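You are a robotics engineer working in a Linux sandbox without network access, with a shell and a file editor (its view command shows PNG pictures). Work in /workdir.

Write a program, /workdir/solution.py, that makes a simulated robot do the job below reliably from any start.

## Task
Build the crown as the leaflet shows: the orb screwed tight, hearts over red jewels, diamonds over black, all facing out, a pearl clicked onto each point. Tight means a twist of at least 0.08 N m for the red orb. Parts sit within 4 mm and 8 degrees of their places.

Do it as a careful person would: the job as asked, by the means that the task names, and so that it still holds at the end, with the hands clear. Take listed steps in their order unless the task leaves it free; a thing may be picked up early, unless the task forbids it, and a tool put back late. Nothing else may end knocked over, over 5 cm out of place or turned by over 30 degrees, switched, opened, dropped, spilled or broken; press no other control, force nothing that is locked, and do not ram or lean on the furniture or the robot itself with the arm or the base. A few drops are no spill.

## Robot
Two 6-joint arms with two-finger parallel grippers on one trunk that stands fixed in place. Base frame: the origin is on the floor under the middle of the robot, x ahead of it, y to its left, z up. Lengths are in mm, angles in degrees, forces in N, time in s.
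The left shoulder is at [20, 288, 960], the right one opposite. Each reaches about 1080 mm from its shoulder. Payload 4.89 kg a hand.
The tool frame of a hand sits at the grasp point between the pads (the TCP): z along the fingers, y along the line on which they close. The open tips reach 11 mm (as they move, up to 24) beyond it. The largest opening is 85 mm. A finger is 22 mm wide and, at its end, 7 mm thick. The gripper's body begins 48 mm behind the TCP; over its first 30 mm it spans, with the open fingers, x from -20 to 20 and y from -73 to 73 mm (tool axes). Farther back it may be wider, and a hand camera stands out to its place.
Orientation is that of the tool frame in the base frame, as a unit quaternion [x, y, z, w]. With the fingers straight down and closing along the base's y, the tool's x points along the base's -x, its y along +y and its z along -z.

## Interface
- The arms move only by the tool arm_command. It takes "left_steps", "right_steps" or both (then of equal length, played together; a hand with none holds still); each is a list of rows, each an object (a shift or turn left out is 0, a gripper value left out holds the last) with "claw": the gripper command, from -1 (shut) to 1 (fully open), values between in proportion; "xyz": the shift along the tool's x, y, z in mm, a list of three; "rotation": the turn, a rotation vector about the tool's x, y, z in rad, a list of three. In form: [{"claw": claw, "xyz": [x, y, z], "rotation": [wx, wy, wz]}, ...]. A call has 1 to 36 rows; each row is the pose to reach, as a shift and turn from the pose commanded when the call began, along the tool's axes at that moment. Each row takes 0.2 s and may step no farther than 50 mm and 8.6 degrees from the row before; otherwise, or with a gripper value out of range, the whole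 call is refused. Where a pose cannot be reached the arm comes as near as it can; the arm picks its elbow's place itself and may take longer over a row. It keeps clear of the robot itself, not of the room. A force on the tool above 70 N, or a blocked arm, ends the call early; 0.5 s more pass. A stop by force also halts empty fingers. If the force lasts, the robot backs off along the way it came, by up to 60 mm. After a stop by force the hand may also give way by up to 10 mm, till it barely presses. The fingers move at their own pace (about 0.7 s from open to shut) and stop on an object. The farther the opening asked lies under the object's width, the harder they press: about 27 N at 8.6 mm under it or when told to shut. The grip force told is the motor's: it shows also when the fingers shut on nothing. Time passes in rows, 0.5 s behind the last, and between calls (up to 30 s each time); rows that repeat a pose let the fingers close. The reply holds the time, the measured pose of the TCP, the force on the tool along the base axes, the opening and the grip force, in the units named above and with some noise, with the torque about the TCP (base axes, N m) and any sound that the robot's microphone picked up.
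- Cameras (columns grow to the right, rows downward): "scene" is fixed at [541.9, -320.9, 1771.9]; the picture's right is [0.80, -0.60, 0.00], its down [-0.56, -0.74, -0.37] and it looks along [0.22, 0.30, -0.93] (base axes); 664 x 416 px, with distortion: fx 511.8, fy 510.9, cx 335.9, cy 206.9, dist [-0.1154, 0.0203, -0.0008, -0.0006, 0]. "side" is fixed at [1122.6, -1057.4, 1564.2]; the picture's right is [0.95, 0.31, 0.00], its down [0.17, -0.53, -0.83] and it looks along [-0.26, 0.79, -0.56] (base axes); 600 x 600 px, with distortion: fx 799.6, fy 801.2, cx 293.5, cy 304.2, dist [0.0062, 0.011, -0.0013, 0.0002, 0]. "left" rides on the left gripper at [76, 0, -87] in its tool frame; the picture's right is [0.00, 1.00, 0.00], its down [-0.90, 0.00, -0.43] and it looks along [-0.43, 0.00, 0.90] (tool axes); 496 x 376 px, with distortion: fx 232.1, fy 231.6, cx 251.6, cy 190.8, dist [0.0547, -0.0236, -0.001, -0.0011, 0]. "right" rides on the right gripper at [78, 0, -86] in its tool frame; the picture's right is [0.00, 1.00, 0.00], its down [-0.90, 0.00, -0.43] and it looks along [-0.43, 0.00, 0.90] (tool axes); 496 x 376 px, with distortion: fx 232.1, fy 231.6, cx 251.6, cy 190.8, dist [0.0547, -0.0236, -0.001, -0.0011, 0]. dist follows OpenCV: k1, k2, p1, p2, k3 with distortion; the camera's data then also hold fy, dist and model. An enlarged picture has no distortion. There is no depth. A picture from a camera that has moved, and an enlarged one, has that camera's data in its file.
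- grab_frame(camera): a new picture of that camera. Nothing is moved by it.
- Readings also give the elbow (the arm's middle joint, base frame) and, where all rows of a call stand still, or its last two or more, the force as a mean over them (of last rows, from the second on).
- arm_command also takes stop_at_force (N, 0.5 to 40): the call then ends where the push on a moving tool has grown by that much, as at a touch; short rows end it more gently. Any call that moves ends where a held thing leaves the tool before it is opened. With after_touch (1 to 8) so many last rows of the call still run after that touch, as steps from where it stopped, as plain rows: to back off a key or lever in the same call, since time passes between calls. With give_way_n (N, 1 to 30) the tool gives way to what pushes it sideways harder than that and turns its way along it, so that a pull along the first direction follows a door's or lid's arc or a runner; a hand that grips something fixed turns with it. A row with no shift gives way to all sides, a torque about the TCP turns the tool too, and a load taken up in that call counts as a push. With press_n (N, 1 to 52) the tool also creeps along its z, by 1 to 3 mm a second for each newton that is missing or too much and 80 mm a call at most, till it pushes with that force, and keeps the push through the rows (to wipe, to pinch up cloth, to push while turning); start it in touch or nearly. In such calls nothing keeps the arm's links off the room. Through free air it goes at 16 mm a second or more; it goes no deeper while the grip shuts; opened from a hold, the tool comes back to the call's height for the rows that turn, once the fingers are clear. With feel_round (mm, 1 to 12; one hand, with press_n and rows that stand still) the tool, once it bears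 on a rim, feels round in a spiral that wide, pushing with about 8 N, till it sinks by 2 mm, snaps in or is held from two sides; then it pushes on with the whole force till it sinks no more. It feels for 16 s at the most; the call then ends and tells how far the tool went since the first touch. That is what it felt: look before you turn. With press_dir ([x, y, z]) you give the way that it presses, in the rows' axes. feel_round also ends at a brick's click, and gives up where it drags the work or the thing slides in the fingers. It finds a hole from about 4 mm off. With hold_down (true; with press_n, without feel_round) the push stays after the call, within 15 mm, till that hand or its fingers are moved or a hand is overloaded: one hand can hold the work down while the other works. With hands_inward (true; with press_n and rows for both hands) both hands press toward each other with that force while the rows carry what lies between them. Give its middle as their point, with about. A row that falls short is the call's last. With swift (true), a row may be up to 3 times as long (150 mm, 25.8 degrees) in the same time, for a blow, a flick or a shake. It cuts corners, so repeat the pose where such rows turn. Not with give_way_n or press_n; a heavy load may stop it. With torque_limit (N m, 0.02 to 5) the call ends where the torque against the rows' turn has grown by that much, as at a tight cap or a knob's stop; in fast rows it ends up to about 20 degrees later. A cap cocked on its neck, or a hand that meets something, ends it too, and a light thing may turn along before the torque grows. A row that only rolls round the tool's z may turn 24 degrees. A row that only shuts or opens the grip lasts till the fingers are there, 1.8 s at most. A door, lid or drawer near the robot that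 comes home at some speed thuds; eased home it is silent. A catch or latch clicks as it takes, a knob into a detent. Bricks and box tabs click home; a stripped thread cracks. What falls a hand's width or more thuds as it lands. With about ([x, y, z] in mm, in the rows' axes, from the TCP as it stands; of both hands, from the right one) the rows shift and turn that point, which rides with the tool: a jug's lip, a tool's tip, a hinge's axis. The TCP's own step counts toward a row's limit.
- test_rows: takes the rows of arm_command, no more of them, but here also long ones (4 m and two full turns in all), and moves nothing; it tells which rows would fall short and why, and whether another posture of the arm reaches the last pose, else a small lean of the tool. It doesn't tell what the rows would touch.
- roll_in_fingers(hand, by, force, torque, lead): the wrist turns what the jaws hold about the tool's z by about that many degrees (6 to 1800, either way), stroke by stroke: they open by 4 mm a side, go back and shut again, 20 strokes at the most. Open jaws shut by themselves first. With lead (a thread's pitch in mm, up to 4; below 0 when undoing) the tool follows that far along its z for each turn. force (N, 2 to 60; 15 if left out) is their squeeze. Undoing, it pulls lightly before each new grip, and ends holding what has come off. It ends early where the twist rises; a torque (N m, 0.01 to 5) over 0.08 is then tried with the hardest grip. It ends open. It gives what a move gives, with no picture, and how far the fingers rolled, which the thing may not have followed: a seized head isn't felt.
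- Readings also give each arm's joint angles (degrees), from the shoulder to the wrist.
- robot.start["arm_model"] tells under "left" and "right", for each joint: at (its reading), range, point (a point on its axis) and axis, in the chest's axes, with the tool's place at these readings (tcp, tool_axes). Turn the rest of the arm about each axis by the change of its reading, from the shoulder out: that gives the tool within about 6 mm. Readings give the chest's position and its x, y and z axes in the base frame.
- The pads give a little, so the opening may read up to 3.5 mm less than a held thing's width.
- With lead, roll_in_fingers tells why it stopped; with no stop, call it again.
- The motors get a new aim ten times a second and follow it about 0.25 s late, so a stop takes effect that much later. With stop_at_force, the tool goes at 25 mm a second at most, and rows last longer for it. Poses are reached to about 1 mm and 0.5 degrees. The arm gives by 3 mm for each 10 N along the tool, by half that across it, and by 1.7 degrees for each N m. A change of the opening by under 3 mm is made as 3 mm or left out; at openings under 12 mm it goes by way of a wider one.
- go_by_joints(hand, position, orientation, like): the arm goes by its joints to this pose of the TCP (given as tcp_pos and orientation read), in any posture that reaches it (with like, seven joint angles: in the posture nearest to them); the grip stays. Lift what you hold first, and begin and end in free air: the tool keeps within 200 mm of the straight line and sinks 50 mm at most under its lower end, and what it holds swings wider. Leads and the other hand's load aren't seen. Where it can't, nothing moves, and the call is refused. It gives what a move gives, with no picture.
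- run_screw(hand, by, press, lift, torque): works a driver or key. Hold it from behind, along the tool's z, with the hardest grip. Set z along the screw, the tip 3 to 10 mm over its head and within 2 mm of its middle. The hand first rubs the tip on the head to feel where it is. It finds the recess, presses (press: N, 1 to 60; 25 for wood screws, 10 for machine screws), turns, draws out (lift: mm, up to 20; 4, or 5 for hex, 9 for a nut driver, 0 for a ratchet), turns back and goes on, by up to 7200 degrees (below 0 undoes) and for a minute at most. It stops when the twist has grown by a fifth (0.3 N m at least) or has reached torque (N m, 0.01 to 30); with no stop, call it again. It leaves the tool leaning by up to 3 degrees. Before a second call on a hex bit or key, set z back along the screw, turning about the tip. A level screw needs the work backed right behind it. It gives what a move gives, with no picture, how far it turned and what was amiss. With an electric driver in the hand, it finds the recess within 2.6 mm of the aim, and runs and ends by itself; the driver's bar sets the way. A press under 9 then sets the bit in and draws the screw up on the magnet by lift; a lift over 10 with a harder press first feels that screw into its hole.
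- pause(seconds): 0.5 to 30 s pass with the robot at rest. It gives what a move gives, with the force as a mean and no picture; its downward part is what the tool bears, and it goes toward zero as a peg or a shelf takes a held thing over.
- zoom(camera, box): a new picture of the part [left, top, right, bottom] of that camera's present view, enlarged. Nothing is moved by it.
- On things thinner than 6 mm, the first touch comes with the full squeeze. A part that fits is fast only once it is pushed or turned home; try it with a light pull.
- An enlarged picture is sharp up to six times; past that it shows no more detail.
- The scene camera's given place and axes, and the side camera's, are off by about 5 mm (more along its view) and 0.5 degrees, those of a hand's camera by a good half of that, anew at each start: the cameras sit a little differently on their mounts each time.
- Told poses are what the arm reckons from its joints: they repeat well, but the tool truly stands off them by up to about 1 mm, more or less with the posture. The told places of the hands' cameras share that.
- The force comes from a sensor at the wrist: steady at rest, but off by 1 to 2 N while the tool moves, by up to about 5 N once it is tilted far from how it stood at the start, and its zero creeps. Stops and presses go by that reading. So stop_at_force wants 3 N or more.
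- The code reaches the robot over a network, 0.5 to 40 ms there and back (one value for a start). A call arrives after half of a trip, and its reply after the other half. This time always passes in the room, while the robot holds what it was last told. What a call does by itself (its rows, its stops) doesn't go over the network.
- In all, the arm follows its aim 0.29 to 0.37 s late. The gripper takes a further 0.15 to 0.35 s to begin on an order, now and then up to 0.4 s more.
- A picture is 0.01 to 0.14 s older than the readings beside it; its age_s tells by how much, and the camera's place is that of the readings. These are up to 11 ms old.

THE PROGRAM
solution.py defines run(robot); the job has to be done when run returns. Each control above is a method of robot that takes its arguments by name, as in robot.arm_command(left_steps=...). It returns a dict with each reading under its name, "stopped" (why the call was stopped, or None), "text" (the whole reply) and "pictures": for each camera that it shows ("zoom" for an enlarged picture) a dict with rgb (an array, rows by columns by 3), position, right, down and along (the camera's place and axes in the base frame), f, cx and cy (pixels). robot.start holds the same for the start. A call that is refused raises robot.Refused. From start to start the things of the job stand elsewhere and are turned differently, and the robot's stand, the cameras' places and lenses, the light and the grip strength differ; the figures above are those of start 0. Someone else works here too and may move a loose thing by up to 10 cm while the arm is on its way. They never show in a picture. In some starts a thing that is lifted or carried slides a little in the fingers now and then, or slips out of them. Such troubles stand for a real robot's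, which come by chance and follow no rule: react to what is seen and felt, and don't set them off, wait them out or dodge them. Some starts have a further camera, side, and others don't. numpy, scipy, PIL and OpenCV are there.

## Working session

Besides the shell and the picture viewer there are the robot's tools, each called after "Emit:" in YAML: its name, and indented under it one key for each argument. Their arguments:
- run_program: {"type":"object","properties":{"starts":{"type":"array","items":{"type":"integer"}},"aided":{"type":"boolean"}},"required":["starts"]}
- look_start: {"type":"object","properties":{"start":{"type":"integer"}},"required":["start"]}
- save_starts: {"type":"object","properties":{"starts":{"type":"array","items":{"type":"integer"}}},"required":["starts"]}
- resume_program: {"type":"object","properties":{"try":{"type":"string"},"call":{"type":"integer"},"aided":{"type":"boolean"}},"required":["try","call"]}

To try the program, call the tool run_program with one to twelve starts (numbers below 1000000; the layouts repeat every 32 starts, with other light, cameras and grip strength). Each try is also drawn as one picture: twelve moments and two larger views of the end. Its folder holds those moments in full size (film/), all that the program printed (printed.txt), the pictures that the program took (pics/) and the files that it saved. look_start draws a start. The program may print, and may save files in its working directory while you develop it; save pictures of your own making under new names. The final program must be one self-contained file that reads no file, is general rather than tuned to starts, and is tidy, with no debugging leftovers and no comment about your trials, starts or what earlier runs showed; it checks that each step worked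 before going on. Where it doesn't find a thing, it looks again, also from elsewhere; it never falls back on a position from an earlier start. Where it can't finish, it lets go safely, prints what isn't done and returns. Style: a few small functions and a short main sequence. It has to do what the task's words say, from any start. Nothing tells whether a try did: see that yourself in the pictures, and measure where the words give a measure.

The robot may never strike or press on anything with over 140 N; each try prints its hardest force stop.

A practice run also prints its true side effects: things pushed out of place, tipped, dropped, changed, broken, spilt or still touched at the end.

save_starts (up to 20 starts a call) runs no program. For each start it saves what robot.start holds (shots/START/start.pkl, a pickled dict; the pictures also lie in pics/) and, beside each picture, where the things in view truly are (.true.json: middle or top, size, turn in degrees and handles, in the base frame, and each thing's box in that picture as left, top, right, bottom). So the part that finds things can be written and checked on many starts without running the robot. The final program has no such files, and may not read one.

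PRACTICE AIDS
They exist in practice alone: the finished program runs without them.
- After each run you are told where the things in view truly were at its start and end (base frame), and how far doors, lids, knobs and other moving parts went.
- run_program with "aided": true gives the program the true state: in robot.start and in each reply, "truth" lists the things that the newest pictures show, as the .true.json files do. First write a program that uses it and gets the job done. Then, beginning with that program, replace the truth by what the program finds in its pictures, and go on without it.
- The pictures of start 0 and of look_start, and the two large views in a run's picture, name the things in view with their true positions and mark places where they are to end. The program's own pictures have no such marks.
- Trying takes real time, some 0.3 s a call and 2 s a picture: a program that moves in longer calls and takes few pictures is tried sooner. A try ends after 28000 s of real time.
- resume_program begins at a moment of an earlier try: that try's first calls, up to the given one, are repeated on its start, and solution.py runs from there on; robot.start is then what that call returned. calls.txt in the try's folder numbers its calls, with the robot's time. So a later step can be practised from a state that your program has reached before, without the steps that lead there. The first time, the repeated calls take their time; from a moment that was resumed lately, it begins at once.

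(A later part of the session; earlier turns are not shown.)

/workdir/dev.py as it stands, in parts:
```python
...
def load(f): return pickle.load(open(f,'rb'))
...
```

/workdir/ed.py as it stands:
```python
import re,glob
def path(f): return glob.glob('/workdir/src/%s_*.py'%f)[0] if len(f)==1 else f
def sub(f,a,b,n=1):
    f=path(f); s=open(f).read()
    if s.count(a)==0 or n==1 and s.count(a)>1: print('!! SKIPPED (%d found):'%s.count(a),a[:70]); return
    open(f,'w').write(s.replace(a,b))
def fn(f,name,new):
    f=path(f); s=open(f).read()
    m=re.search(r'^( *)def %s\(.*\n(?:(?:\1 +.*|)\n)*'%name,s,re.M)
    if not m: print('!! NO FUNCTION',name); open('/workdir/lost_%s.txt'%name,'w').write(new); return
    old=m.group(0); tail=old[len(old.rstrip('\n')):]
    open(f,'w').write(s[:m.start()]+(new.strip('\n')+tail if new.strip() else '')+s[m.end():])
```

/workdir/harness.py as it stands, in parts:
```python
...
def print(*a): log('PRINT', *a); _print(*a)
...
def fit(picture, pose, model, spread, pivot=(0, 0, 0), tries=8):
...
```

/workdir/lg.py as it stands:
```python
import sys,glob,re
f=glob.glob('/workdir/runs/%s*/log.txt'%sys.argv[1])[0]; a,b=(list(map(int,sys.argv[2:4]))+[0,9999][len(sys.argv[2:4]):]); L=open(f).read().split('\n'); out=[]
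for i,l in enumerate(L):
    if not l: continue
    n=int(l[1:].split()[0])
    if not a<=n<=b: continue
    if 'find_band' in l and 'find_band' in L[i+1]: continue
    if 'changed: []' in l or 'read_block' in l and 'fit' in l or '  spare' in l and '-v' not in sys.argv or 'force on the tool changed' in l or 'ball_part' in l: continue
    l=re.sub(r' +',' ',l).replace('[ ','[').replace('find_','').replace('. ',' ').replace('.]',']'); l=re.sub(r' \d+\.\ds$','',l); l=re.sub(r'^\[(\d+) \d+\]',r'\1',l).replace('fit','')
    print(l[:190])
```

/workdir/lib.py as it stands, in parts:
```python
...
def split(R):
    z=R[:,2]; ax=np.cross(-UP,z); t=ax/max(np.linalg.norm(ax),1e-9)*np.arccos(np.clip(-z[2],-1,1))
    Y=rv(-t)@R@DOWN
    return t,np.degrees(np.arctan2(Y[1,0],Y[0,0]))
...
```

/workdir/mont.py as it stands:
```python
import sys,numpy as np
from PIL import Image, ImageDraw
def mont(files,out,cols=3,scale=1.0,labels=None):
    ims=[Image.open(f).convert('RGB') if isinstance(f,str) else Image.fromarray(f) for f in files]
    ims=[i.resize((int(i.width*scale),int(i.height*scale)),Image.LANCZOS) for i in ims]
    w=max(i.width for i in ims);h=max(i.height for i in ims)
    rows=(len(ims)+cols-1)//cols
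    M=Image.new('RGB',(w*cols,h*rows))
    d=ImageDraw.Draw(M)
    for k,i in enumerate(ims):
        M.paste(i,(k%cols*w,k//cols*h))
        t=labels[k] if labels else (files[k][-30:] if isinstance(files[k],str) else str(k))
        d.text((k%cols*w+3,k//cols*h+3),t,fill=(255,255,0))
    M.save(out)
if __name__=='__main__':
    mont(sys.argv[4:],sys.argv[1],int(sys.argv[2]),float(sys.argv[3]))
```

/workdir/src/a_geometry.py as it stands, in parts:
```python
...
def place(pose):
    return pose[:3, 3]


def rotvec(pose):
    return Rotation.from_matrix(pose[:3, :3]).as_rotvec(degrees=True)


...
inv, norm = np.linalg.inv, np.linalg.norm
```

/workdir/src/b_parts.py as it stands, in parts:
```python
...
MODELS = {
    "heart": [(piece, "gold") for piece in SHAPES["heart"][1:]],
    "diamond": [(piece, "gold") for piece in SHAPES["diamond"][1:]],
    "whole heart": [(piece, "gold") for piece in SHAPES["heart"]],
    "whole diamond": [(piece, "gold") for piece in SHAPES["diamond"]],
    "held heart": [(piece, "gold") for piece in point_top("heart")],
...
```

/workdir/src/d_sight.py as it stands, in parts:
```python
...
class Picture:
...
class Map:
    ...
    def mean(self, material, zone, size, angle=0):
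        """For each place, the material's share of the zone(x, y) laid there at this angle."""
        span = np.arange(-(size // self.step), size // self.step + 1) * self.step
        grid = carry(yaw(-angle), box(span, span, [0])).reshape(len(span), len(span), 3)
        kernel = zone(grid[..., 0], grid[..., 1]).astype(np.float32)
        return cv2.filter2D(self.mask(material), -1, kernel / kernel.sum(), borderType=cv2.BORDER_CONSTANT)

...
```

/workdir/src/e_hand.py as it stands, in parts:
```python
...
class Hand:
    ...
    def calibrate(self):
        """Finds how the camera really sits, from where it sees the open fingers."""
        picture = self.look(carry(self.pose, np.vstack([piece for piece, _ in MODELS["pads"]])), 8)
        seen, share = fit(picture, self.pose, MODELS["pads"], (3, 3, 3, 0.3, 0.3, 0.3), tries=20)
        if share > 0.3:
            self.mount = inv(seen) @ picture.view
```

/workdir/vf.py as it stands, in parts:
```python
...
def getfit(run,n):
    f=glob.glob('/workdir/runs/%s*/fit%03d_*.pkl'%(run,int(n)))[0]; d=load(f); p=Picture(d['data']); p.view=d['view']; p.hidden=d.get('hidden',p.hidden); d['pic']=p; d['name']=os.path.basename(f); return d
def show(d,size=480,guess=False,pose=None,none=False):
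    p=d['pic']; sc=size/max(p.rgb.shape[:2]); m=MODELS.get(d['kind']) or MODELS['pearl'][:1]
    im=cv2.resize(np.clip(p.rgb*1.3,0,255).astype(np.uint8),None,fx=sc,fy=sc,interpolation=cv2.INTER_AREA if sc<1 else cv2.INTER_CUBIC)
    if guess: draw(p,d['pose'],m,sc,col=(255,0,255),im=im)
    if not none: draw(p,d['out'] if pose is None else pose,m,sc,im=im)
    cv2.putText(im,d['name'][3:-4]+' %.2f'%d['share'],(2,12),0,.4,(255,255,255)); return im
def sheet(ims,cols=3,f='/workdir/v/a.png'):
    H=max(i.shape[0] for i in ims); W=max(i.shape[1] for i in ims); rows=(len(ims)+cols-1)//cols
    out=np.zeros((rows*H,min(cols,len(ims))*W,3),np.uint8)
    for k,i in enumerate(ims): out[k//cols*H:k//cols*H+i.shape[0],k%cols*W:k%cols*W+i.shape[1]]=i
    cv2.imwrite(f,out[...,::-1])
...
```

```bash
cd /workdir; python3 vf.py 029_start148 1 2 -s600; grep -h calibrate_pads runs/0*/log.txt | awk '{$1="";$2="";print}' | sed 's/  */ /g' | sort -k3,3n | awk '{print}' | cut -c1-90 | head -40; grep -h calibrate_pads runs/0*/log.txt | wc -l
```

```text
 fit002_calibrate_pads q 0.62 d [ 5.5 0.8 -5. ] [-0. -0.1 0. ] 1.0s
 fit001_calibrate_pads q 0.81 d [ 5. -1. -5.4] [ 0.1 -0. -0.1] 0.4s
 fit002_calibrate_pads q 0.82 d [ 1. 1.7 -1.1] [ 0.1 0.1 -0.1] 0.5s
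 fit001_calibrate_pads q 0.83 d [-3.3 -0.3 4.7] [ 0.2 -0.1 -0.1] 0.5s
 fit001_calibrate_pads q 0.83 d [-3.4 0.8 1.5] [ 0.1 -0.1 -0. ] 0.4s
 fit001_calibrate_pads q 0.84 d [ 2.2 -1. 0.4] [ 0.1 -0.2 -0.1] 0.5s
 fit001_calibrate_pads q 0.84 d [ 5. -1. -5.4] [ 0.2 -0. -0.2] 0.5s
 fit001_calibrate_pads q 0.84 d [ 5. -1. -5.4] [ 0.2 -0. -0.2] 0.6s
 fit001_calibrate_pads q 0.84 d [ 5.3 1. -6.7] [-0. 0.1 0. ] 0.4s
 fit001_calibrate_pads q 0.85 d [ 1.3 0.5 -4.6] [-0.1 -0.1 0.1] 0.5s
 fit002_calibrate_pads q 0.85 d [ 2. 0.3 -6.3] [-0.1 0.1 -0. ] 0.5s
 fit002_calibrate_pads q 0.85 d [-0.5 1.7 -0.2] [ 0.1 -0.1 -0.1] 0.6s
 fit001_calibrate_pads q 0.86 d [ 1.7 -3.3 -3. ] [0.1 0. 0.1] 0.5s
 fit001_calibrate_pads q 0.86 d [-0.5 1.8 6.4] [0. 0.1 0. ] 0.5s
 fit001_calibrate_pads q 0.86 d [-1.4 -0.9 4.1] [ 0.3 -0. -0. ] 0.5s
 fit001_calibrate_pads q 0.86 d [-3.4 0.8 1.6] [ 0.1 -0.1 -0.1] 0.5s
 fit001_calibrate_pads q 0.86 d [-3.4 0.8 1.6] [ 0.1 -0.1 -0.1] 0.5s
 fit002_calibrate_pads q 0.86 d [ 1.3 2.6 -3.8] [-0.1 0. 0.1] 0.4s
 fit002_calibrate_pads q 0.86 d [-0.9 1.6 7. ] [ 0.1 0. -0.2] 0.4s
 fit002_calibrate_pads q 0.86 d [-0.9 1.6 7. ] [ 0.1 0. -0.2] 0.5s
 fit002_calibrate_pads q 0.86 d [-1.4 -1.4 -4.1] [-0.1 -0.1 0. ] 1.0s
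 fit002_calibrate_pads q 0.86 d [-1.4 1. 1.8] [ 0.1 -0.2 -0.1] 0.4s
 fit001_calibrate_pads q 0.87 d [ 0. 1.8 -3.3] [ 0. -0. -0.] 0.4s
 fit001_calibrate_pads q 0.87 d [ 3.3 2.1 -2.8] [-0.2 0.1 0.1] 0.5s
 fit001_calibrate_pads q 0.87 d [-2.6 -0.9 4.5] [-0.1 -0. 0.2] 0.4s
 fit002_calibrate_pads q 0.87 d [ 0.5 -1.8 4.6] [-0.1 0. 0.1] 0.5s
 fit002_calibrate_pads q 0.87 d [ 1.2 2.6 -3.7] [-0.1 0. 0.1] 0.5s
 fit002_calibrate_pads q 0.87 d [ 1.3 2.6 -3.7] [-0.1 0. 0.1] 0.5s
 fit002_calibrate_pads q 0.87 d [-0.9 1.6 7. ] [ 0.1 0. -0.1] 0.5s
 fit002_calibrate_pads q 0.87 d [-1.2 -0.5 2.4] [ 0.1 -0. -0. ] 0.4s
 fit001_calibrate_pads q 0.88 d [-2.6 -0.9 4.5] [-0.1 -0. 0.2] 0.4s
 fit001_calibrate_pads q 0.88 d [-2.6 -0.9 4.5] [-0.1 -0. 0.2] 0.5s
 fit001_calibrate_pads q 0.88 d [-2.7 -1.3 -0.5] [ 0. -0.1 -0.1] 0.4s
 fit001_calibrate_pads q 0.88 d [-5. -3. 2.4] [ 0.1 -0.1 0.1] 0.5s
 fit002_calibrate_pads q 0.88 d [-1.3 1.5 -0.8] [ 0. -0. -0.] 0.5s
 fit002_calibrate_pads q 0.88 d [-1.4 1. 1.7] [ 0.1 -0.2 -0.1] 0.5s
 fit002_calibrate_pads q 0.88 d [-1.4 1. 1.8] [ 0.1 -0.2 -0.1] 0.5s
 fit002_calibrate_pads q 0.88 d [-2.7 0.6 0.8] [ 0.3 0. -0.2] 0.4s
 fit002_calibrate_pads q 0.88 d [-3.7 -1.6 2. ] [-0. 0.1 -0. ] 0.5s
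 fit001_calibrate_pads q 0.89 d [ 0.1 -5.2 1. ] [ 0.2 0.1 -0.2] 0.4s
104
```

View /workdir/v/a.png

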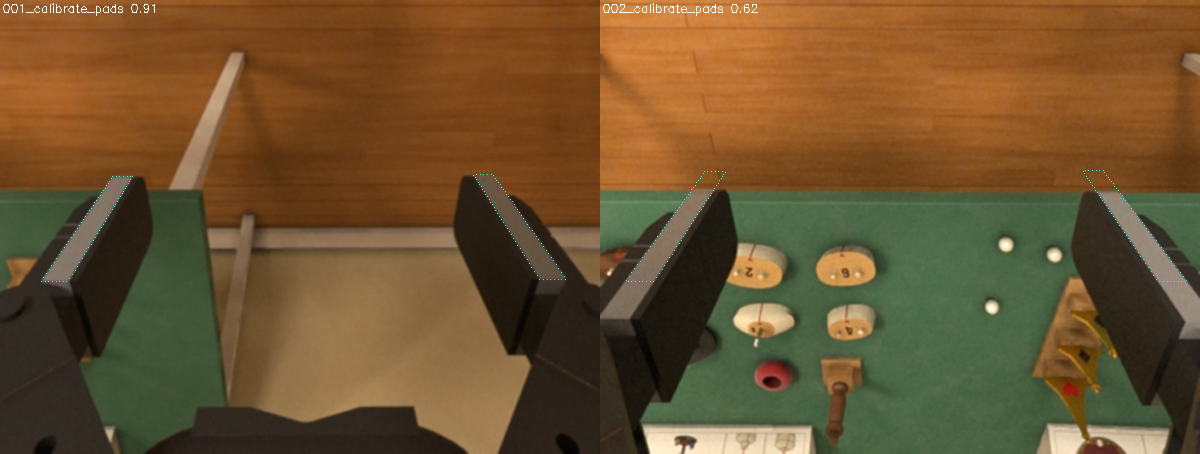

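```bash
cd /workdir; cat dev.py; export OMP_NUM_THREADS=1; cat > t_cal.py <<'E'
from vf import *
import time
d=getfit('029_start148',2); p=d['pic']
for sp,tr in (((3,3,3,.3,.3,.3),20),((3,3,3,.3,.3,.3),60),((5,5,5,.3,.3,.3),20),((5,4,6,.3,.3,.3),40),((6,6,6,.3,.3,.3),60)):
    t=time.time(); out,q=fit(p,d['pose'],MODELS['pads'],np.array(sp),tries=tr); e=inv(d['pose'])@out; print(sp,tr,q,place(e),rotvec(e),time.time()-t)
E
python3 t_cal.py
```

```text
import sys,time,pickle,glob,os
exec(''.join(open(f).read() for f in sorted(glob.glob('/workdir/src/[a-z]_*.py'))))
from mont import mont
np.set_printoptions(linewidth=200,suppress=True,precision=2)
def load(f): return pickle.load(open(f,'rb'))
def draw(pic,pose,model,scale=1,gain=1.4,col=(0,255,255),im=None):
    if im is None: im=cv2.resize(np.clip(pic.rgb*gain,0,255).astype(np.uint8),None,fx=scale,fy=scale,interpolation=cv2.INTER_CUBIC)
    pts,_,_=outline(pic,pose,[m[0] for m in model])
    for u,v in (pic.project(carry(pose,pts))+.5)*scale-.5:
        cv2.circle(im,(int(round(u)),int(round(v))),0,col,-1)
    return im
def scan(pic,pose,a,b,w=(0,0,0),n=600,least=.12):
    a,b,w=[np.array(v,float) for v in(a,b,w)]
    t=np.linspace(0,1,n); pts=a+t[None,:,None]*(b-a)+np.linspace(-1,1,9)[:,None,None]*w
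    s=pic.sample(pic.project(carry(pose,pts))).mean(0); g=norm(gaussian_filter1d(s,3,axis=0,order=1),axis=1)
    k=np.argmax(abs(b-a))
    return [(round(float(pts[4,i,k]),2),round(float(g[i]/g.max()),1)) for i in range(1,n-1) if g[i]>g[i-1] and g[i]>=g[i+1] and g[i]>least*g.max()]
def flatview(pic,pose,ax,ay,xr,yr,res=.1,gain=1.4,grid=5,off=(0,0,0)):
    xs=np.arange(*xr,res); ys=np.arange(yr[1],yr[0],-res)
    pts=np.array(off,float)+xs[None,:,None]*np.eye(3)[ax]+ys[:,None,None]*np.eye(3)[ay]
    im=np.clip(pic.sample(pic.project(carry(pose,pts)))*gain,0,255).astype(np.uint8); ov=im.copy()
    for g in range(-200,200,grid):
        x=int(round((g-xr[0])/res)); y=int(round((yr[1]-g)/res))
        cv2.line(ov,(x,0),(x,9999),(0,255,255)); cv2.line(ov,(0,y),(9999,y),(0,255,255))
        cv2.putText(im,str(g),(x+2,11),0,.35,(255,255,255)); cv2.putText(im,str(g),(1,y-2),0,.35,(255,255,255))
    return cv2.addWeighted(im,.8,ov,.2,0)
(3, 3, 3, 0.3, 0.3, 0.3) 20 0.6192684774309861 [ 5.45  0.84 -4.97] [-0.03 -0.06  0.  ] 1.003023386001587
(3, 3, 3, 0.3, 0.3, 0.3) 60 0.6531110495213754 [ 5.45  0.85 -6.38] [-0.05 -0.08  0.04] 3.0950257778167725
(5, 5, 5, 0.3, 0.3, 0.3) 20 0.9349037614391044 [  5.48   0.97 -12.85] [-0.16 -0.12  0.24] 1.0423429012298584
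(5, 4, 6, 0.3, 0.3, 0.3) 40 0.9339713248916999 [  5.49   0.98 -12.83] [-0.17 -0.12  0.24] 2.055896282196045
(6, 6, 6, 0.3, 0.3, 0.3) 60 0.9401794976466601 [  5.48   0.97 -12.87] [-0.16 -0.1   0.24] 3.094688892364502
```

```bash
cd /workdir; export OMP_NUM_THREADS=1; cat > t_cal.py <<'E'
from vf import *
import time
seen=set(); E=[]
for f in sorted(glob.glob('runs/0*/fit00[12]_calibrate_pads.pkl')):
    key=f.split('_start')[1]
    if key in seen: continue
    seen.add(key); d=load(f); p=Picture(d['data']); p.view=d['view']
    out,q=fit(p,d['pose'],MODELS['pads'],np.array((5,4,7,.3,.3,.3)),tries=40); e=inv(d['pose'])@out; E.append(place(e))
    if norm(place(out)-place(d['out']))>.4 or q<.83: print(f,q,d['share'],place(e),place(out)-place(d['out']))
E=np.array(E); print(len(E),E.mean(0),E.std(0),abs(E).max(0))
E
python3 t_cal.py; python3 lg.py 029_start129 | grep -n "DROP\|PRINT\|changed" 
```

```text
runs/013_start3/fit001_calibrate_pads.pkl 0.8899769838861064 0.8692828653683966 [-0.52 -1.06  0.76] [ 0.47 -0.    1.39]
runs/013_start3/fit002_calibrate_pads.pkl 0.8762550637015307 0.8640730299791348 [ 0.75 -0.32 -4.34] [ 0.45 -0.02  1.44]
runs/021_start122/fit002_calibrate_pads.pkl 0.818480910027693 0.8160005429159302 [ 1.    1.71 -1.12] [ 0.   -0.    0.03]
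runs/029_start148/fit002_calibrate_pads.pkl 0.9408786040342666 0.6192684774309861 [  5.48   0.97 -12.83] [-0.03  0.13  7.86]
90 [-0.16  0.17  0.12] [2.18 1.79 3.55] [ 5.48  5.22 12.83]
24:31 FORCED DROP orb [753.7 215.5 879.7]
25:31 PRINT Trouble: forced drop
27:35 changed: [('red orb', [894, 260, 759], 146, 0)]
44:59 changed: [('red orb', [796, -54, 826], 112, 0)]
71:126 changed: [('heart point', [731, -14, 818], -122, 0)]
77:138 FORCED DROP heart [861.9 -15.6 900.1]
78:138 PRINT Trouble: forced drop
80:143 changed: [('heart point', [825, 17, 795], -131, 89)]
95:174 changed: [('crown band', [796, -54, 776], 104, 0), ('heart point', [743, 1, 818], -136, 0), ('heart point', [842, 7, 795], -145, 89), ('red orb', [796, -54, 823], 93, 0)]
101:180 PRINT Trouble: the heart is not where it was expected
129:227 changed: [('heart point', [840, 5, 795], -173, 89), ('heart point', [870, -36, 818], 104, 0)]
132:245 PRINT Trouble: no heart is to be seen
143:278 PRINT Trouble: no heart is to be seen
154:311 PRINT Trouble: no heart is to be seen
165:344 PRINT Trouble: no heart is to be seen
176:377 PRINT Trouble: no heart is to be seen
187:410 PRINT Trouble: no heart is to be seen
198:443 PRINT Trouble: no heart is to be seen
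209:476 PRINT Trouble: no heart is to be seen
220:509 PRINT Trouble: no heart is to be seen
231:542 PRINT Trouble: no heart is to be seen
242:575 PRINT Trouble: no heart is to be seen
253:608 PRINT Trouble: no heart is to be seen
264:641 PRINT Trouble: no heart is to be seen
265:645 PRINT Not done: heart, diamond, diamond, diamond, pearl, pearl, pearl, pearl, pearl, pearl
```

```bash
cd /workdir; python3 - <<'E'
from ed import *
sub('e','''for piece, _ in MODELS["pads"]])), 8)''','''for piece, _ in MODELS["pads"]])), 12)''')
sub('e','(3, 3, 3, 0.3, 0.3, 0.3), tries=20)','(5, 4, 7, 0.3, 0.3, 0.3), tries=60)')
E
python3 lg.py 029_start129 136 246; ls runs/029_start129/ | head -100 | tr '\n' ' '
```

```text
138 FORCED DROP heart [861.9 -15.6 900.1]
138 PRINT Trouble: forced drop
140 == survey; left: h h d d d p p p p p p
143 changed: [('heart point', [825, 17, 795], -131, 89)]
146 025_inspect_block_block q 0.55 d [-0.1 -0.1 -0.1] [0 0 -0] err [-0.6 -1.3 0.4] dyaw 0.4 lean 0.0/0
146 read_block 
146 -> [('diamond', -176), ('diamond', -176), ('heart', -176)]
151 026_inspect_block_block q 0.58 d [-0.1 -0.3 -0.2] [0 0.1 0 ] err [0.6 -2.1 0.3] dyaw 0.1 lean 0.1/0
151 read_block 
151 -> [('diamond', -180)]
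151 spot_stray heart
151 -> [(array([868.1, 7.2, 759 ]), 150), (array([874., 8., 744]), 150), (array([862.3, 6.4, 774 ]), 150), (array([856.4, 5.6, 789 ]), 150), (array([830.7, -4.6, 759 ]), 20), (array([836., -
153 027_fallen_heart q 0.30 err [22.3 -8.8 -28.7] dyaw 160.8 lean 89.2/89
156 028_fallen_heart q 0.26 err [12.4 0.4 -45.9] dyaw -145.8 lean 82.3/89
159 029_fallen_heart q 0.23 err [16.5 2.7 -5.4] dyaw -133.9 lean 84.8/89
159 turn_crown 
171 032_band_band q 0.59 d [-0 0 0] [0 0 -0] err [-0.3 0.1 0.2] dyaw 0.0 lean 0.2/0
171 == survey; left: h h d d d p p p p p p
174 changed: [('crown band', [796, -54, 776], 104, 0), ('heart point', [743, 1, 818], -136, 0), ('heart point', [842, 7, 795], -145, 89), ('red orb', [796, -54, 823], 93, 0)]
174 spot_stray heart
174 -> [(array([880 , -18.4, 759 ]), 130), (array([886., -18., 744]), 130), (array([873.9, -18.8, 774 ]), 130), (array([867.9, -19.2, 789 ]), 130), (array([838.6, 30.9, 759 ]), -60), (array(
177 033_fallen_heart q 0.43 err [4.4 -1.9 -5.4] dyaw -99.9 lean 85.9/89
177 take -0.40 right heart at [866.7 -19.8 787.2] tilt 35 roll 99 -> [774.8 -126.9 785.9] tilt 51 roll 47
180 034_point_heart q 0.15 d [-0.8 -5.1 -1.8] [-2.6 0.9 -0.4] err [1.9 -6.3 -4.9] dyaw -103.3 lean 85.7/89
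180 PRINT Trouble: the heart is not where it was expected
182 == survey; left: h h d d d p p p p p p
188 035_inspect_block_block q 0.55 d [-0.1 0.1 -0 ] [0 0 -0] err [-0.7 -1.2 0.5] dyaw 0.4 lean 0.0/0
188 read_block 
188 -> [('diamond', -176), ('diamond', -176), ('heart', -176)]
193 036_inspect_block_block q 0.57 d [0.1 0.3 -0.2] [0 0.1 0 ] err [0.7 -1.8 0.3] dyaw 0.1 lean 0.1/0
193 read_block 
193 -> [('diamond', -180)]
193 spot_stray heart
193 -> [(array([880 , -2.6, 759 ]), 140), (array([886., -2., 744]), 140), (array([873.9, -3.3, 774 ]), 140), (array([867.9, -3.9, 789 ]), 140), (array([838.6, 30.9, 759 ]), -60), (array([844
195 037_fallen_heart q 0.30 err [7.7 -6.2 -35.9] dyaw -28.5 lean 99.2/89
198 038_fallen_heart q 0.20 err [8.4 0.1 -52.6] dyaw -146.7 lean 84.8/89
201 039_fallen_heart q 0.23 err [7.9 -2.2 -29.6] dyaw 97.7 lean 91.1/89
201 take 0.06 right heart at [894.1 -266.9 767 ] tilt 30 roll 83 -> [869.5 -35.5 785.5] tilt 30 roll -83
206 040_point_heart q 0.73 d [-0.6 -0.9 1 ] [0.1 0.1 -0.1] err [-0.4 0.2 1.3] dyaw 0.3 lean 0.1/0
208 touch False off [-0.8 -0.1 0.2] F [1.1 0.9 0.5] Tz -0.04 w 18.4
211 -> (True, 4.0)
211 put_on heart [869.5 -35.5 785.5]
215 041_held_point_heart q 0.83 d [-0.1 1.4 -6.6] [0.8 0 0.2] err [-0.2 0.6 0.4] dyaw 0.7 lean 0.6/0 SLIDE
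216 042_band_band q 0.68 d [0.5 0.3 0.3] [0 0.1 0.2] err [0 0.5 0.8] dyaw 0.2 lean 0.1/0
216 -> False
216 put_on heart [869.7 -34.9 786.2]
218 043_held_point_heart q 0.87 d [-0 0 0] [0 0 0] err [-0.1 0 -0.2] dyaw 0.2 lean 0.7/1 
219 044_band_band q 0.68 d [-0 -0.2 -0 ] [0 0.1 0 ] err [-0 0.3 0.5] dyaw 0.2 lean 0.1/0
221 touch False off [0.2 0.1 0.5] F [-1 -0.6 1 ] Tz -0.08 w 4.0
224 045_point_heart q 0.56 d [0.2 -0.3 0.9] [0.1 -0.1 -0.4] err [-0.1 0.7 1 ] dyaw -0.2 lean 0.1/0
224 -> True
224 == survey; left: h d d d p p p p p p
227 changed: [('heart point', [840, 5, 795], -173, 89), ('heart point', [870, -36, 818], 104, 0)]
227 spot_stray heart
227 -> []
245 PRINT Trouble: no heart is to be seen
calls.txt film film.png fit001_calibrate_pads.pkl fit002_calibrate_pads.pkl fit003_find_band_band.pkl fit004_find_band_band.pkl fit005__band.pkl fit006_inspect_block_block.pkl fit007_inspect_block_block.pkl fit008_find_ball_orb.pkl fit009_find_ball_orb.pkl fit010_inspect_block_block.pkl fit011_inspect_block_block.pkl fit012_find_ball_orb.pkl fit013_find_held_ball_orb.pkl fit014_find_band_band.pkl fit015_find_band_band.pkl fit016_find_band_band.pkl fit017_find_band_band.pkl fit018_find_point_heart.pkl fit019_find_held_point_heart.pkl fit020_find_band_band.pkl fit021_find_held_point_heart.pkl fit022_find_band_band.pkl fit023_find_point_heart.pkl fit024_find_point_heart.pkl fit025_inspect_block_block.pkl fit026_inspect_block_block.pkl fit027_find_fallen_heart.pkl fit028_find_fallen_heart.pkl fit029_find_fallen_heart.pkl fit030_find_band_band.pkl fit031_find_band_band.pkl fit032_find_band_band.pkl fit033_find_fallen_heart.pkl fit034_find_point_heart.pkl fit035_inspect_block_block.pkl fit036_inspect_block_block.pkl fit037_find_fallen_heart.pkl fit038_find_fallen_heart.pkl fit039_find_fallen_heart.pkl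 fit040_find_point_heart.pkl fit041_find_held_point_heart.pkl fit042_find_band_band.pkl fit043_find_held_point_heart.pkl fit044_find_band_band.pkl fit045_find_point_heart.pkl fit046_find_band_band.pkl fit047_find_band_band.pkl fit048_inspect_block_block.pkl fit049_inspect_block_block.pkl fit050_find_band_band.pkl fit051_find_band_band.pkl fit052_inspect_block_block.pkl fit053_inspect_block_block.pkl fit054_find_band_band.pkl fit055_find_band_band.pkl fit056_inspect_block_block.pkl fit057_inspect_block_block.pkl fit058_find_band_band.pkl fit059_find_band_band.pkl fit060_inspect_block_block.pkl fit061_inspect_block_block.pkl fit062_find_band_band.pkl fit063_find_band_band.pkl fit064_inspect_block_block.pkl fit065_inspect_block_block.pkl fit066_find_band_band.pkl fit067_find_band_band.pkl fit068_inspect_block_block.pkl fit069_inspect_block_block.pkl fit070_find_band_band.pkl fit071_find_band_band.pkl fit072_inspect_block_block.pkl fit073_inspect_block_block.pkl fit074_find_band_band.pkl fit075_find_band_band.pkl fit076_inspect_block_block.pkl fit077_inspect_block_block.pkl fit078_find_band_band.pkl fit079_find_band_band.pkl fit080_inspect_block_block.pkl fit081_inspect_block_block.pkl fit082_find_band_band.pkl fit083_find_band_band.pkl fit084_inspect_block_block.pkl fit085_inspect_block_block.pkl fit086_find_band_band.pkl fit087_find_band_band.pkl fit088_inspect_block_block.pkl fit089_inspect_block_block.pkl fit090_find_band_band.pkl fit091_find_band_band.pkl fit092_inspect_block_block.pkl fit093_inspect_block_block.pkl log.txt pics printed.txt scene003.pkl 
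```

```bash
cd /workdir; python3 vf.py 029_start129 27 28 29 33 37 38 -s430
```

```text
(no output)
```

View /workdir/v/a.png

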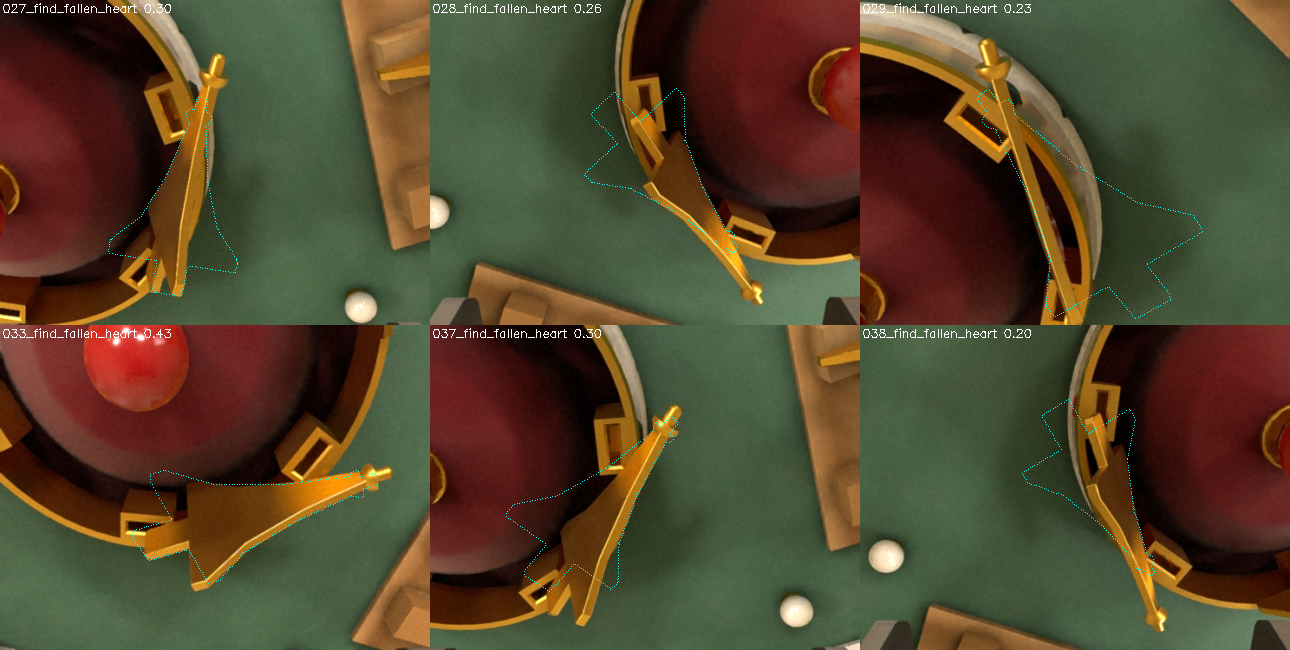

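```bash
cd /workdir; for s in 137 142 145; do echo ---- $s; python3 lg.py 029_start$s | grep "DROP\|PRINT" | head -14; done
```

```text
---- 137
33 FORCED DROP orb [717.8 118.7 790.3]
33 PRINT Trouble: forced drop
213 FORCED DROP heart [939.2 -74.2 836 ]
213 PRINT Trouble: forced drop
365 FORCED DROP diamond [846.6 -105 867.3]
365 PRINT Trouble: forced drop
378 PRINT Trouble: no diamond can be brought to the crown
391 PRINT Trouble: no diamond can be brought to the crown
404 PRINT Trouble: no diamond can be brought to the crown
417 PRINT Trouble: no diamond can be brought to the crown
430 PRINT Trouble: no diamond can be brought to the crown
443 PRINT Trouble: no diamond can be brought to the crown
456 PRINT Trouble: no diamond can be brought to the crown
469 PRINT Trouble: no diamond can be brought to the crown
---- 142
30 FORCED DROP orb [728.6 128.6 821.1]
30 PRINT Trouble: forced drop
154 FORCED DROP heart [845.3 111.5 863.8]
154 PRINT Trouble: forced drop
344 FORCED DROP diamond [913.7 125.1 867.3]
344 PRINT Trouble: forced drop
412 FORCED DROP pearl [640.7 -141.3 800.6]
412 PRINT Trouble: forced drop
519 FORCED DROP pearl [990.6 -189.2 860.3]
519 PRINT Trouble: forced drop
588 PRINT Trouble: the pearl is not where it was expected
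621 PRINT Trouble: the pearl is not where it was expected
653 PRINT Trouble: the pearl is not where it was expected
685 PRINT Trouble: the pearl is not where it was expected
---- 145
34 FORCED DROP orb [695.9 -33.2 788.7]
34 PRINT Trouble: forced drop
168 FORCED DROP heart [877 -180 861.3]
168 PRINT Trouble: forced drop
270 FORCED DROP diamond [769 -212.6 864.8]
270 PRINT Trouble: forced drop
368 PRINT Trouble: no diamond is to be seen
411 PRINT Trouble: no diamond is to be seen
454 PRINT Trouble: no diamond is to be seen
497 PRINT Trouble: no diamond is to be seen
540 PRINT Trouble: no diamond is to be seen
583 PRINT Trouble: no diamond is to be seen
626 PRINT Trouble: no diamond is to be seen
669 PRINT Trouble: no diamond is to be seen
```

```bash
cd /workdir; python3 lg.py 029_start137 365 380 | cut -c1-170; echo; python3 lg.py 029_start142 519 622 | cut -c1-170 | grep -v "touch\|step\|_pin\|held_ball\|put_on"; echo;  python3 lg.py 029_start145 270 300 | cut -c1-170
```

```text
365 FORCED DROP diamond [846.6 -105 867.3]
365 PRINT Trouble: forced drop
367 == survey; left: d p p p p p p
370 changed: [('amond point', [818, -59, 754], -98, 104)]
372 066_inspect_block_block q 0.60 d [0.3 -0.9 -0.2] [0 0 -0.1] err [-0.3 -1.9 0.3] dyaw -0.2 lean 0.0/0
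372 read_block 
372 -> []
376 067_inspect_block_block q 0.45 d [0.7 0.1 -0.3] [0 0.1 0 ] err [-0.7 -1.3 0.2] dyaw 0.4 lean 0.1/0
376 read_block 
376 -> []
376 spot_stray diamond
376 -> [(array([839.9, -56.3, 759 ]), 180), (array([844., -58., 744]), 180), (array([835.9, -54.5, 774 ]), 180), (array([831.8, -52.8, 789 ]), 180), (array([818.3, -56.3,
378 068_fallen_diamond q 0.70 err [-0.8 -0.2 -0.5] dyaw -59.4 lean 103.5/104
378 turn_crown 
378 rearrange 
378 make_room 
378 turn_crown 
378 rearrange 
378 make_room 
378 PRINT Trouble: no diamond can be brought to the crown
380 == survey; left: d p p p p p p

519 FORCED DROP pearl [990.6 -189.2 860.3]
519 PRINT Trouble: forced drop
521 == survey; left: p p
524 changed: [('pearl', [988, -213, 750], 95, 180)]
524 spot_stray pearl
524 -> [(array([980.2, -211.9, 759 ]), 0), (array([986., -212., 744]), 0), (array([974.5, -211.8, 774 ]), 0), (array([968.7, -211.7, 789 ]), 0)]
527 086_ball_pearl q 0.40 err [0.1 -0.9 -1.2] dyaw 0.0 lean 79.2/180
527 turn_crown 
527 rearrange 
527 take 0.02 right pearl at [613.2 -107.2 748.8] tilt 30 roll -20 -> [670 -10 751] tilt 49 roll -3
529 087_ball_pearl q 0.84 err [-0.3 -0.9 -0.1] dyaw 0.0 lean 79.3/74
533 -> (True, 17.5)
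533 lay_down 
538 == survey; left: p p
541 changed: [('pearl', [670, -10, 750], -16, 0)]
541 spot_stray pearl
541 -> [(array([980.2, -211.9, 759 ]), 0), (array([986., -212., 744]), 0), (array([974.5, -211.8, 774 ]), 0), (array([968.7, -211.7, 789 ]), 0)]
544 088_ball_pearl q 0.39 err [0.2 -0.6 -1.3] dyaw 0.0 lean 79.0/180
544 take 0.24 right pearl at [672 -12 751] tilt 15 roll -3 -> [909.9 -195.9 874.8] tilt 15 roll 7
547 089_ball_pearl q 0.85 err [0.3 -0.6 -0.4] dyaw 0.0 lean 0.0/0
551 -> (True, 17.5)
560 ! ['heard: snap']
563 -> True
563 == survey; left: p
566 changed: [('crown band', [855, -140, 776], -77, 0), ('heart point', [877, -66, 818], 163, 0), ('amond point', [832, -213, 807], -17, 0), ('heart point', [907, -196, 8
566 spot_stray pearl
566 -> [(array([1061.1, -208 , 759 ]), 0), (array([1068., -208., 744]), 0), (array([1054.1, -207.9, 774 ]), 0), (array([1047.2, -207.9, 789 ]), 0)]
569 092_ball_pearl q 0.11 err [73.1 5 8 ] dyaw 0.0 lean 0.0/180
571 093_ball_pearl q 0.13 err [73.1 5 8 ] dyaw 0.0 lean 0.0/180
574 094_ball_pearl q 0.17 err [73.1 5 8 ] dyaw 0.0 lean 0.0/180
584 turn_crown 
584 take -1.04 right pearl at [976 -218 751] tilt 45 roll 72 -> [932.6 -124.4 852.7] tilt 45 roll 54
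588 095_ball_pearl q 0.27 err [-12 -5 0] dyaw 0.0 lean 0.0/180
588 PRINT Trouble: the pearl is not where it was expected
590 == survey; left: p
596 096_inspect_block_block q 0.58 d [4.3 -8.5 -0.3] [0 -0.1 -0.6] err [-0.3 1.3 0.2] dyaw -0.6 lean 0.1/0
596 read_block 
596 -> []
596 spot_stray pearl
596 -> [(array([767.4, -125.2, 759 ]), 0), (array([770., -124., 744]), 0), (array([764.8, -126.4, 774 ]), 0), (array([762.1, -127.5, 789 ]), 0)]
601 097_ball_pearl q 0.12 err [-34.6 -41.2 -94 ] dyaw 0.0 lean 0.0/0
604 098_ball_pearl q 0.18 err [-34.6 -41.2 -94 ] dyaw 0.0 lean 0.0/0
607 099_ball_pearl q 0.18 err [-34.6 -41.2 -94 ] dyaw 0.0 lean 0.0/0
617 turn_crown 
617 take -1.04 right pearl at [976 -218 751] tilt 45 roll 72 -> [932.6 -124.4 852.7] tilt 45 roll 54
621 100_ball_pearl q 0.29 err [-12 -5 0] dyaw 0.0 lean 0.0/180
621 PRINT Trouble: the pearl is not where it was expected

270 FORCED DROP diamond [769 -212.6 864.8]
270 PRINT Trouble: forced drop
272 == survey; left: d d d p p p p p p
275 changed: [('amond point', [764, -220, 787], -74, 16)]
277 046_inspect_block_block q 0.55 d [0.4 0.2 -0.1] [-0 -0.1 -0 ] err [0 -0.3 0.4] dyaw 0.6 lean 0.1/0
277 read_block 
277 -> [('diamond', 177)]
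281 047_inspect_block_block q 0.57 d [0.1 0.3 -0.2] [0 0 -0.3] err [0.7 -0.9 0.3] dyaw 0.0 lean 0.0/0
281 read_block 
281 -> [('diamond', -173)]
281 spot_stray diamond
281 -> [(array([768.5, -241.6, 759 ]), 100), (array([770., -246., 744]), 100), (array([766.9, -237.2, 774 ]), 100), (array([765.4, -232.8, 789 ]), 100), (array([760.6, -2
283 048_fallen_diamond q 0.14 err [22.8 -9.4 -8.4] dyaw -113.0 lean 91.2/16
286 049_fallen_diamond q 0.16 err [17.3 1.4 4.5] dyaw -135.5 lean 101.6/16
289 050_fallen_diamond q 0.13 err [2.9 -8.5 -40.7] dyaw 11.3 lean 91.6/16
289 take 0.03 left diamond at [764 210.7 767 ] tilt 15 roll 86 -> [834.1 -60.2 786.3] tilt 15 roll 139
294 051_point_diamond q 0.74 d [0.1 -1.1 0.1] [-0 -0.2 -0.2] err [0.1 0.8 0.4] dyaw 0.4 lean 0.2/0
296 touch False off [-0.4 0.2 0.4] F [0 0.6 0.2] Tz 0.04 w 18.5
299 -> (True, 5.9)
299 put_on diamond [834.1 -60.2 786.3]
```

```bash
cd /workdir; cat > t_v.py <<'E'
from vf import *
L=[('029_start137',68),('029_start142',86),('029_start142',95),('029_start145',48),('029_start145',49),('029_start145',46)]
sheet([show(getfit(r,n),430) for r,n in L],3)
E
python3 t_v.py
```

```text
(no output)
```

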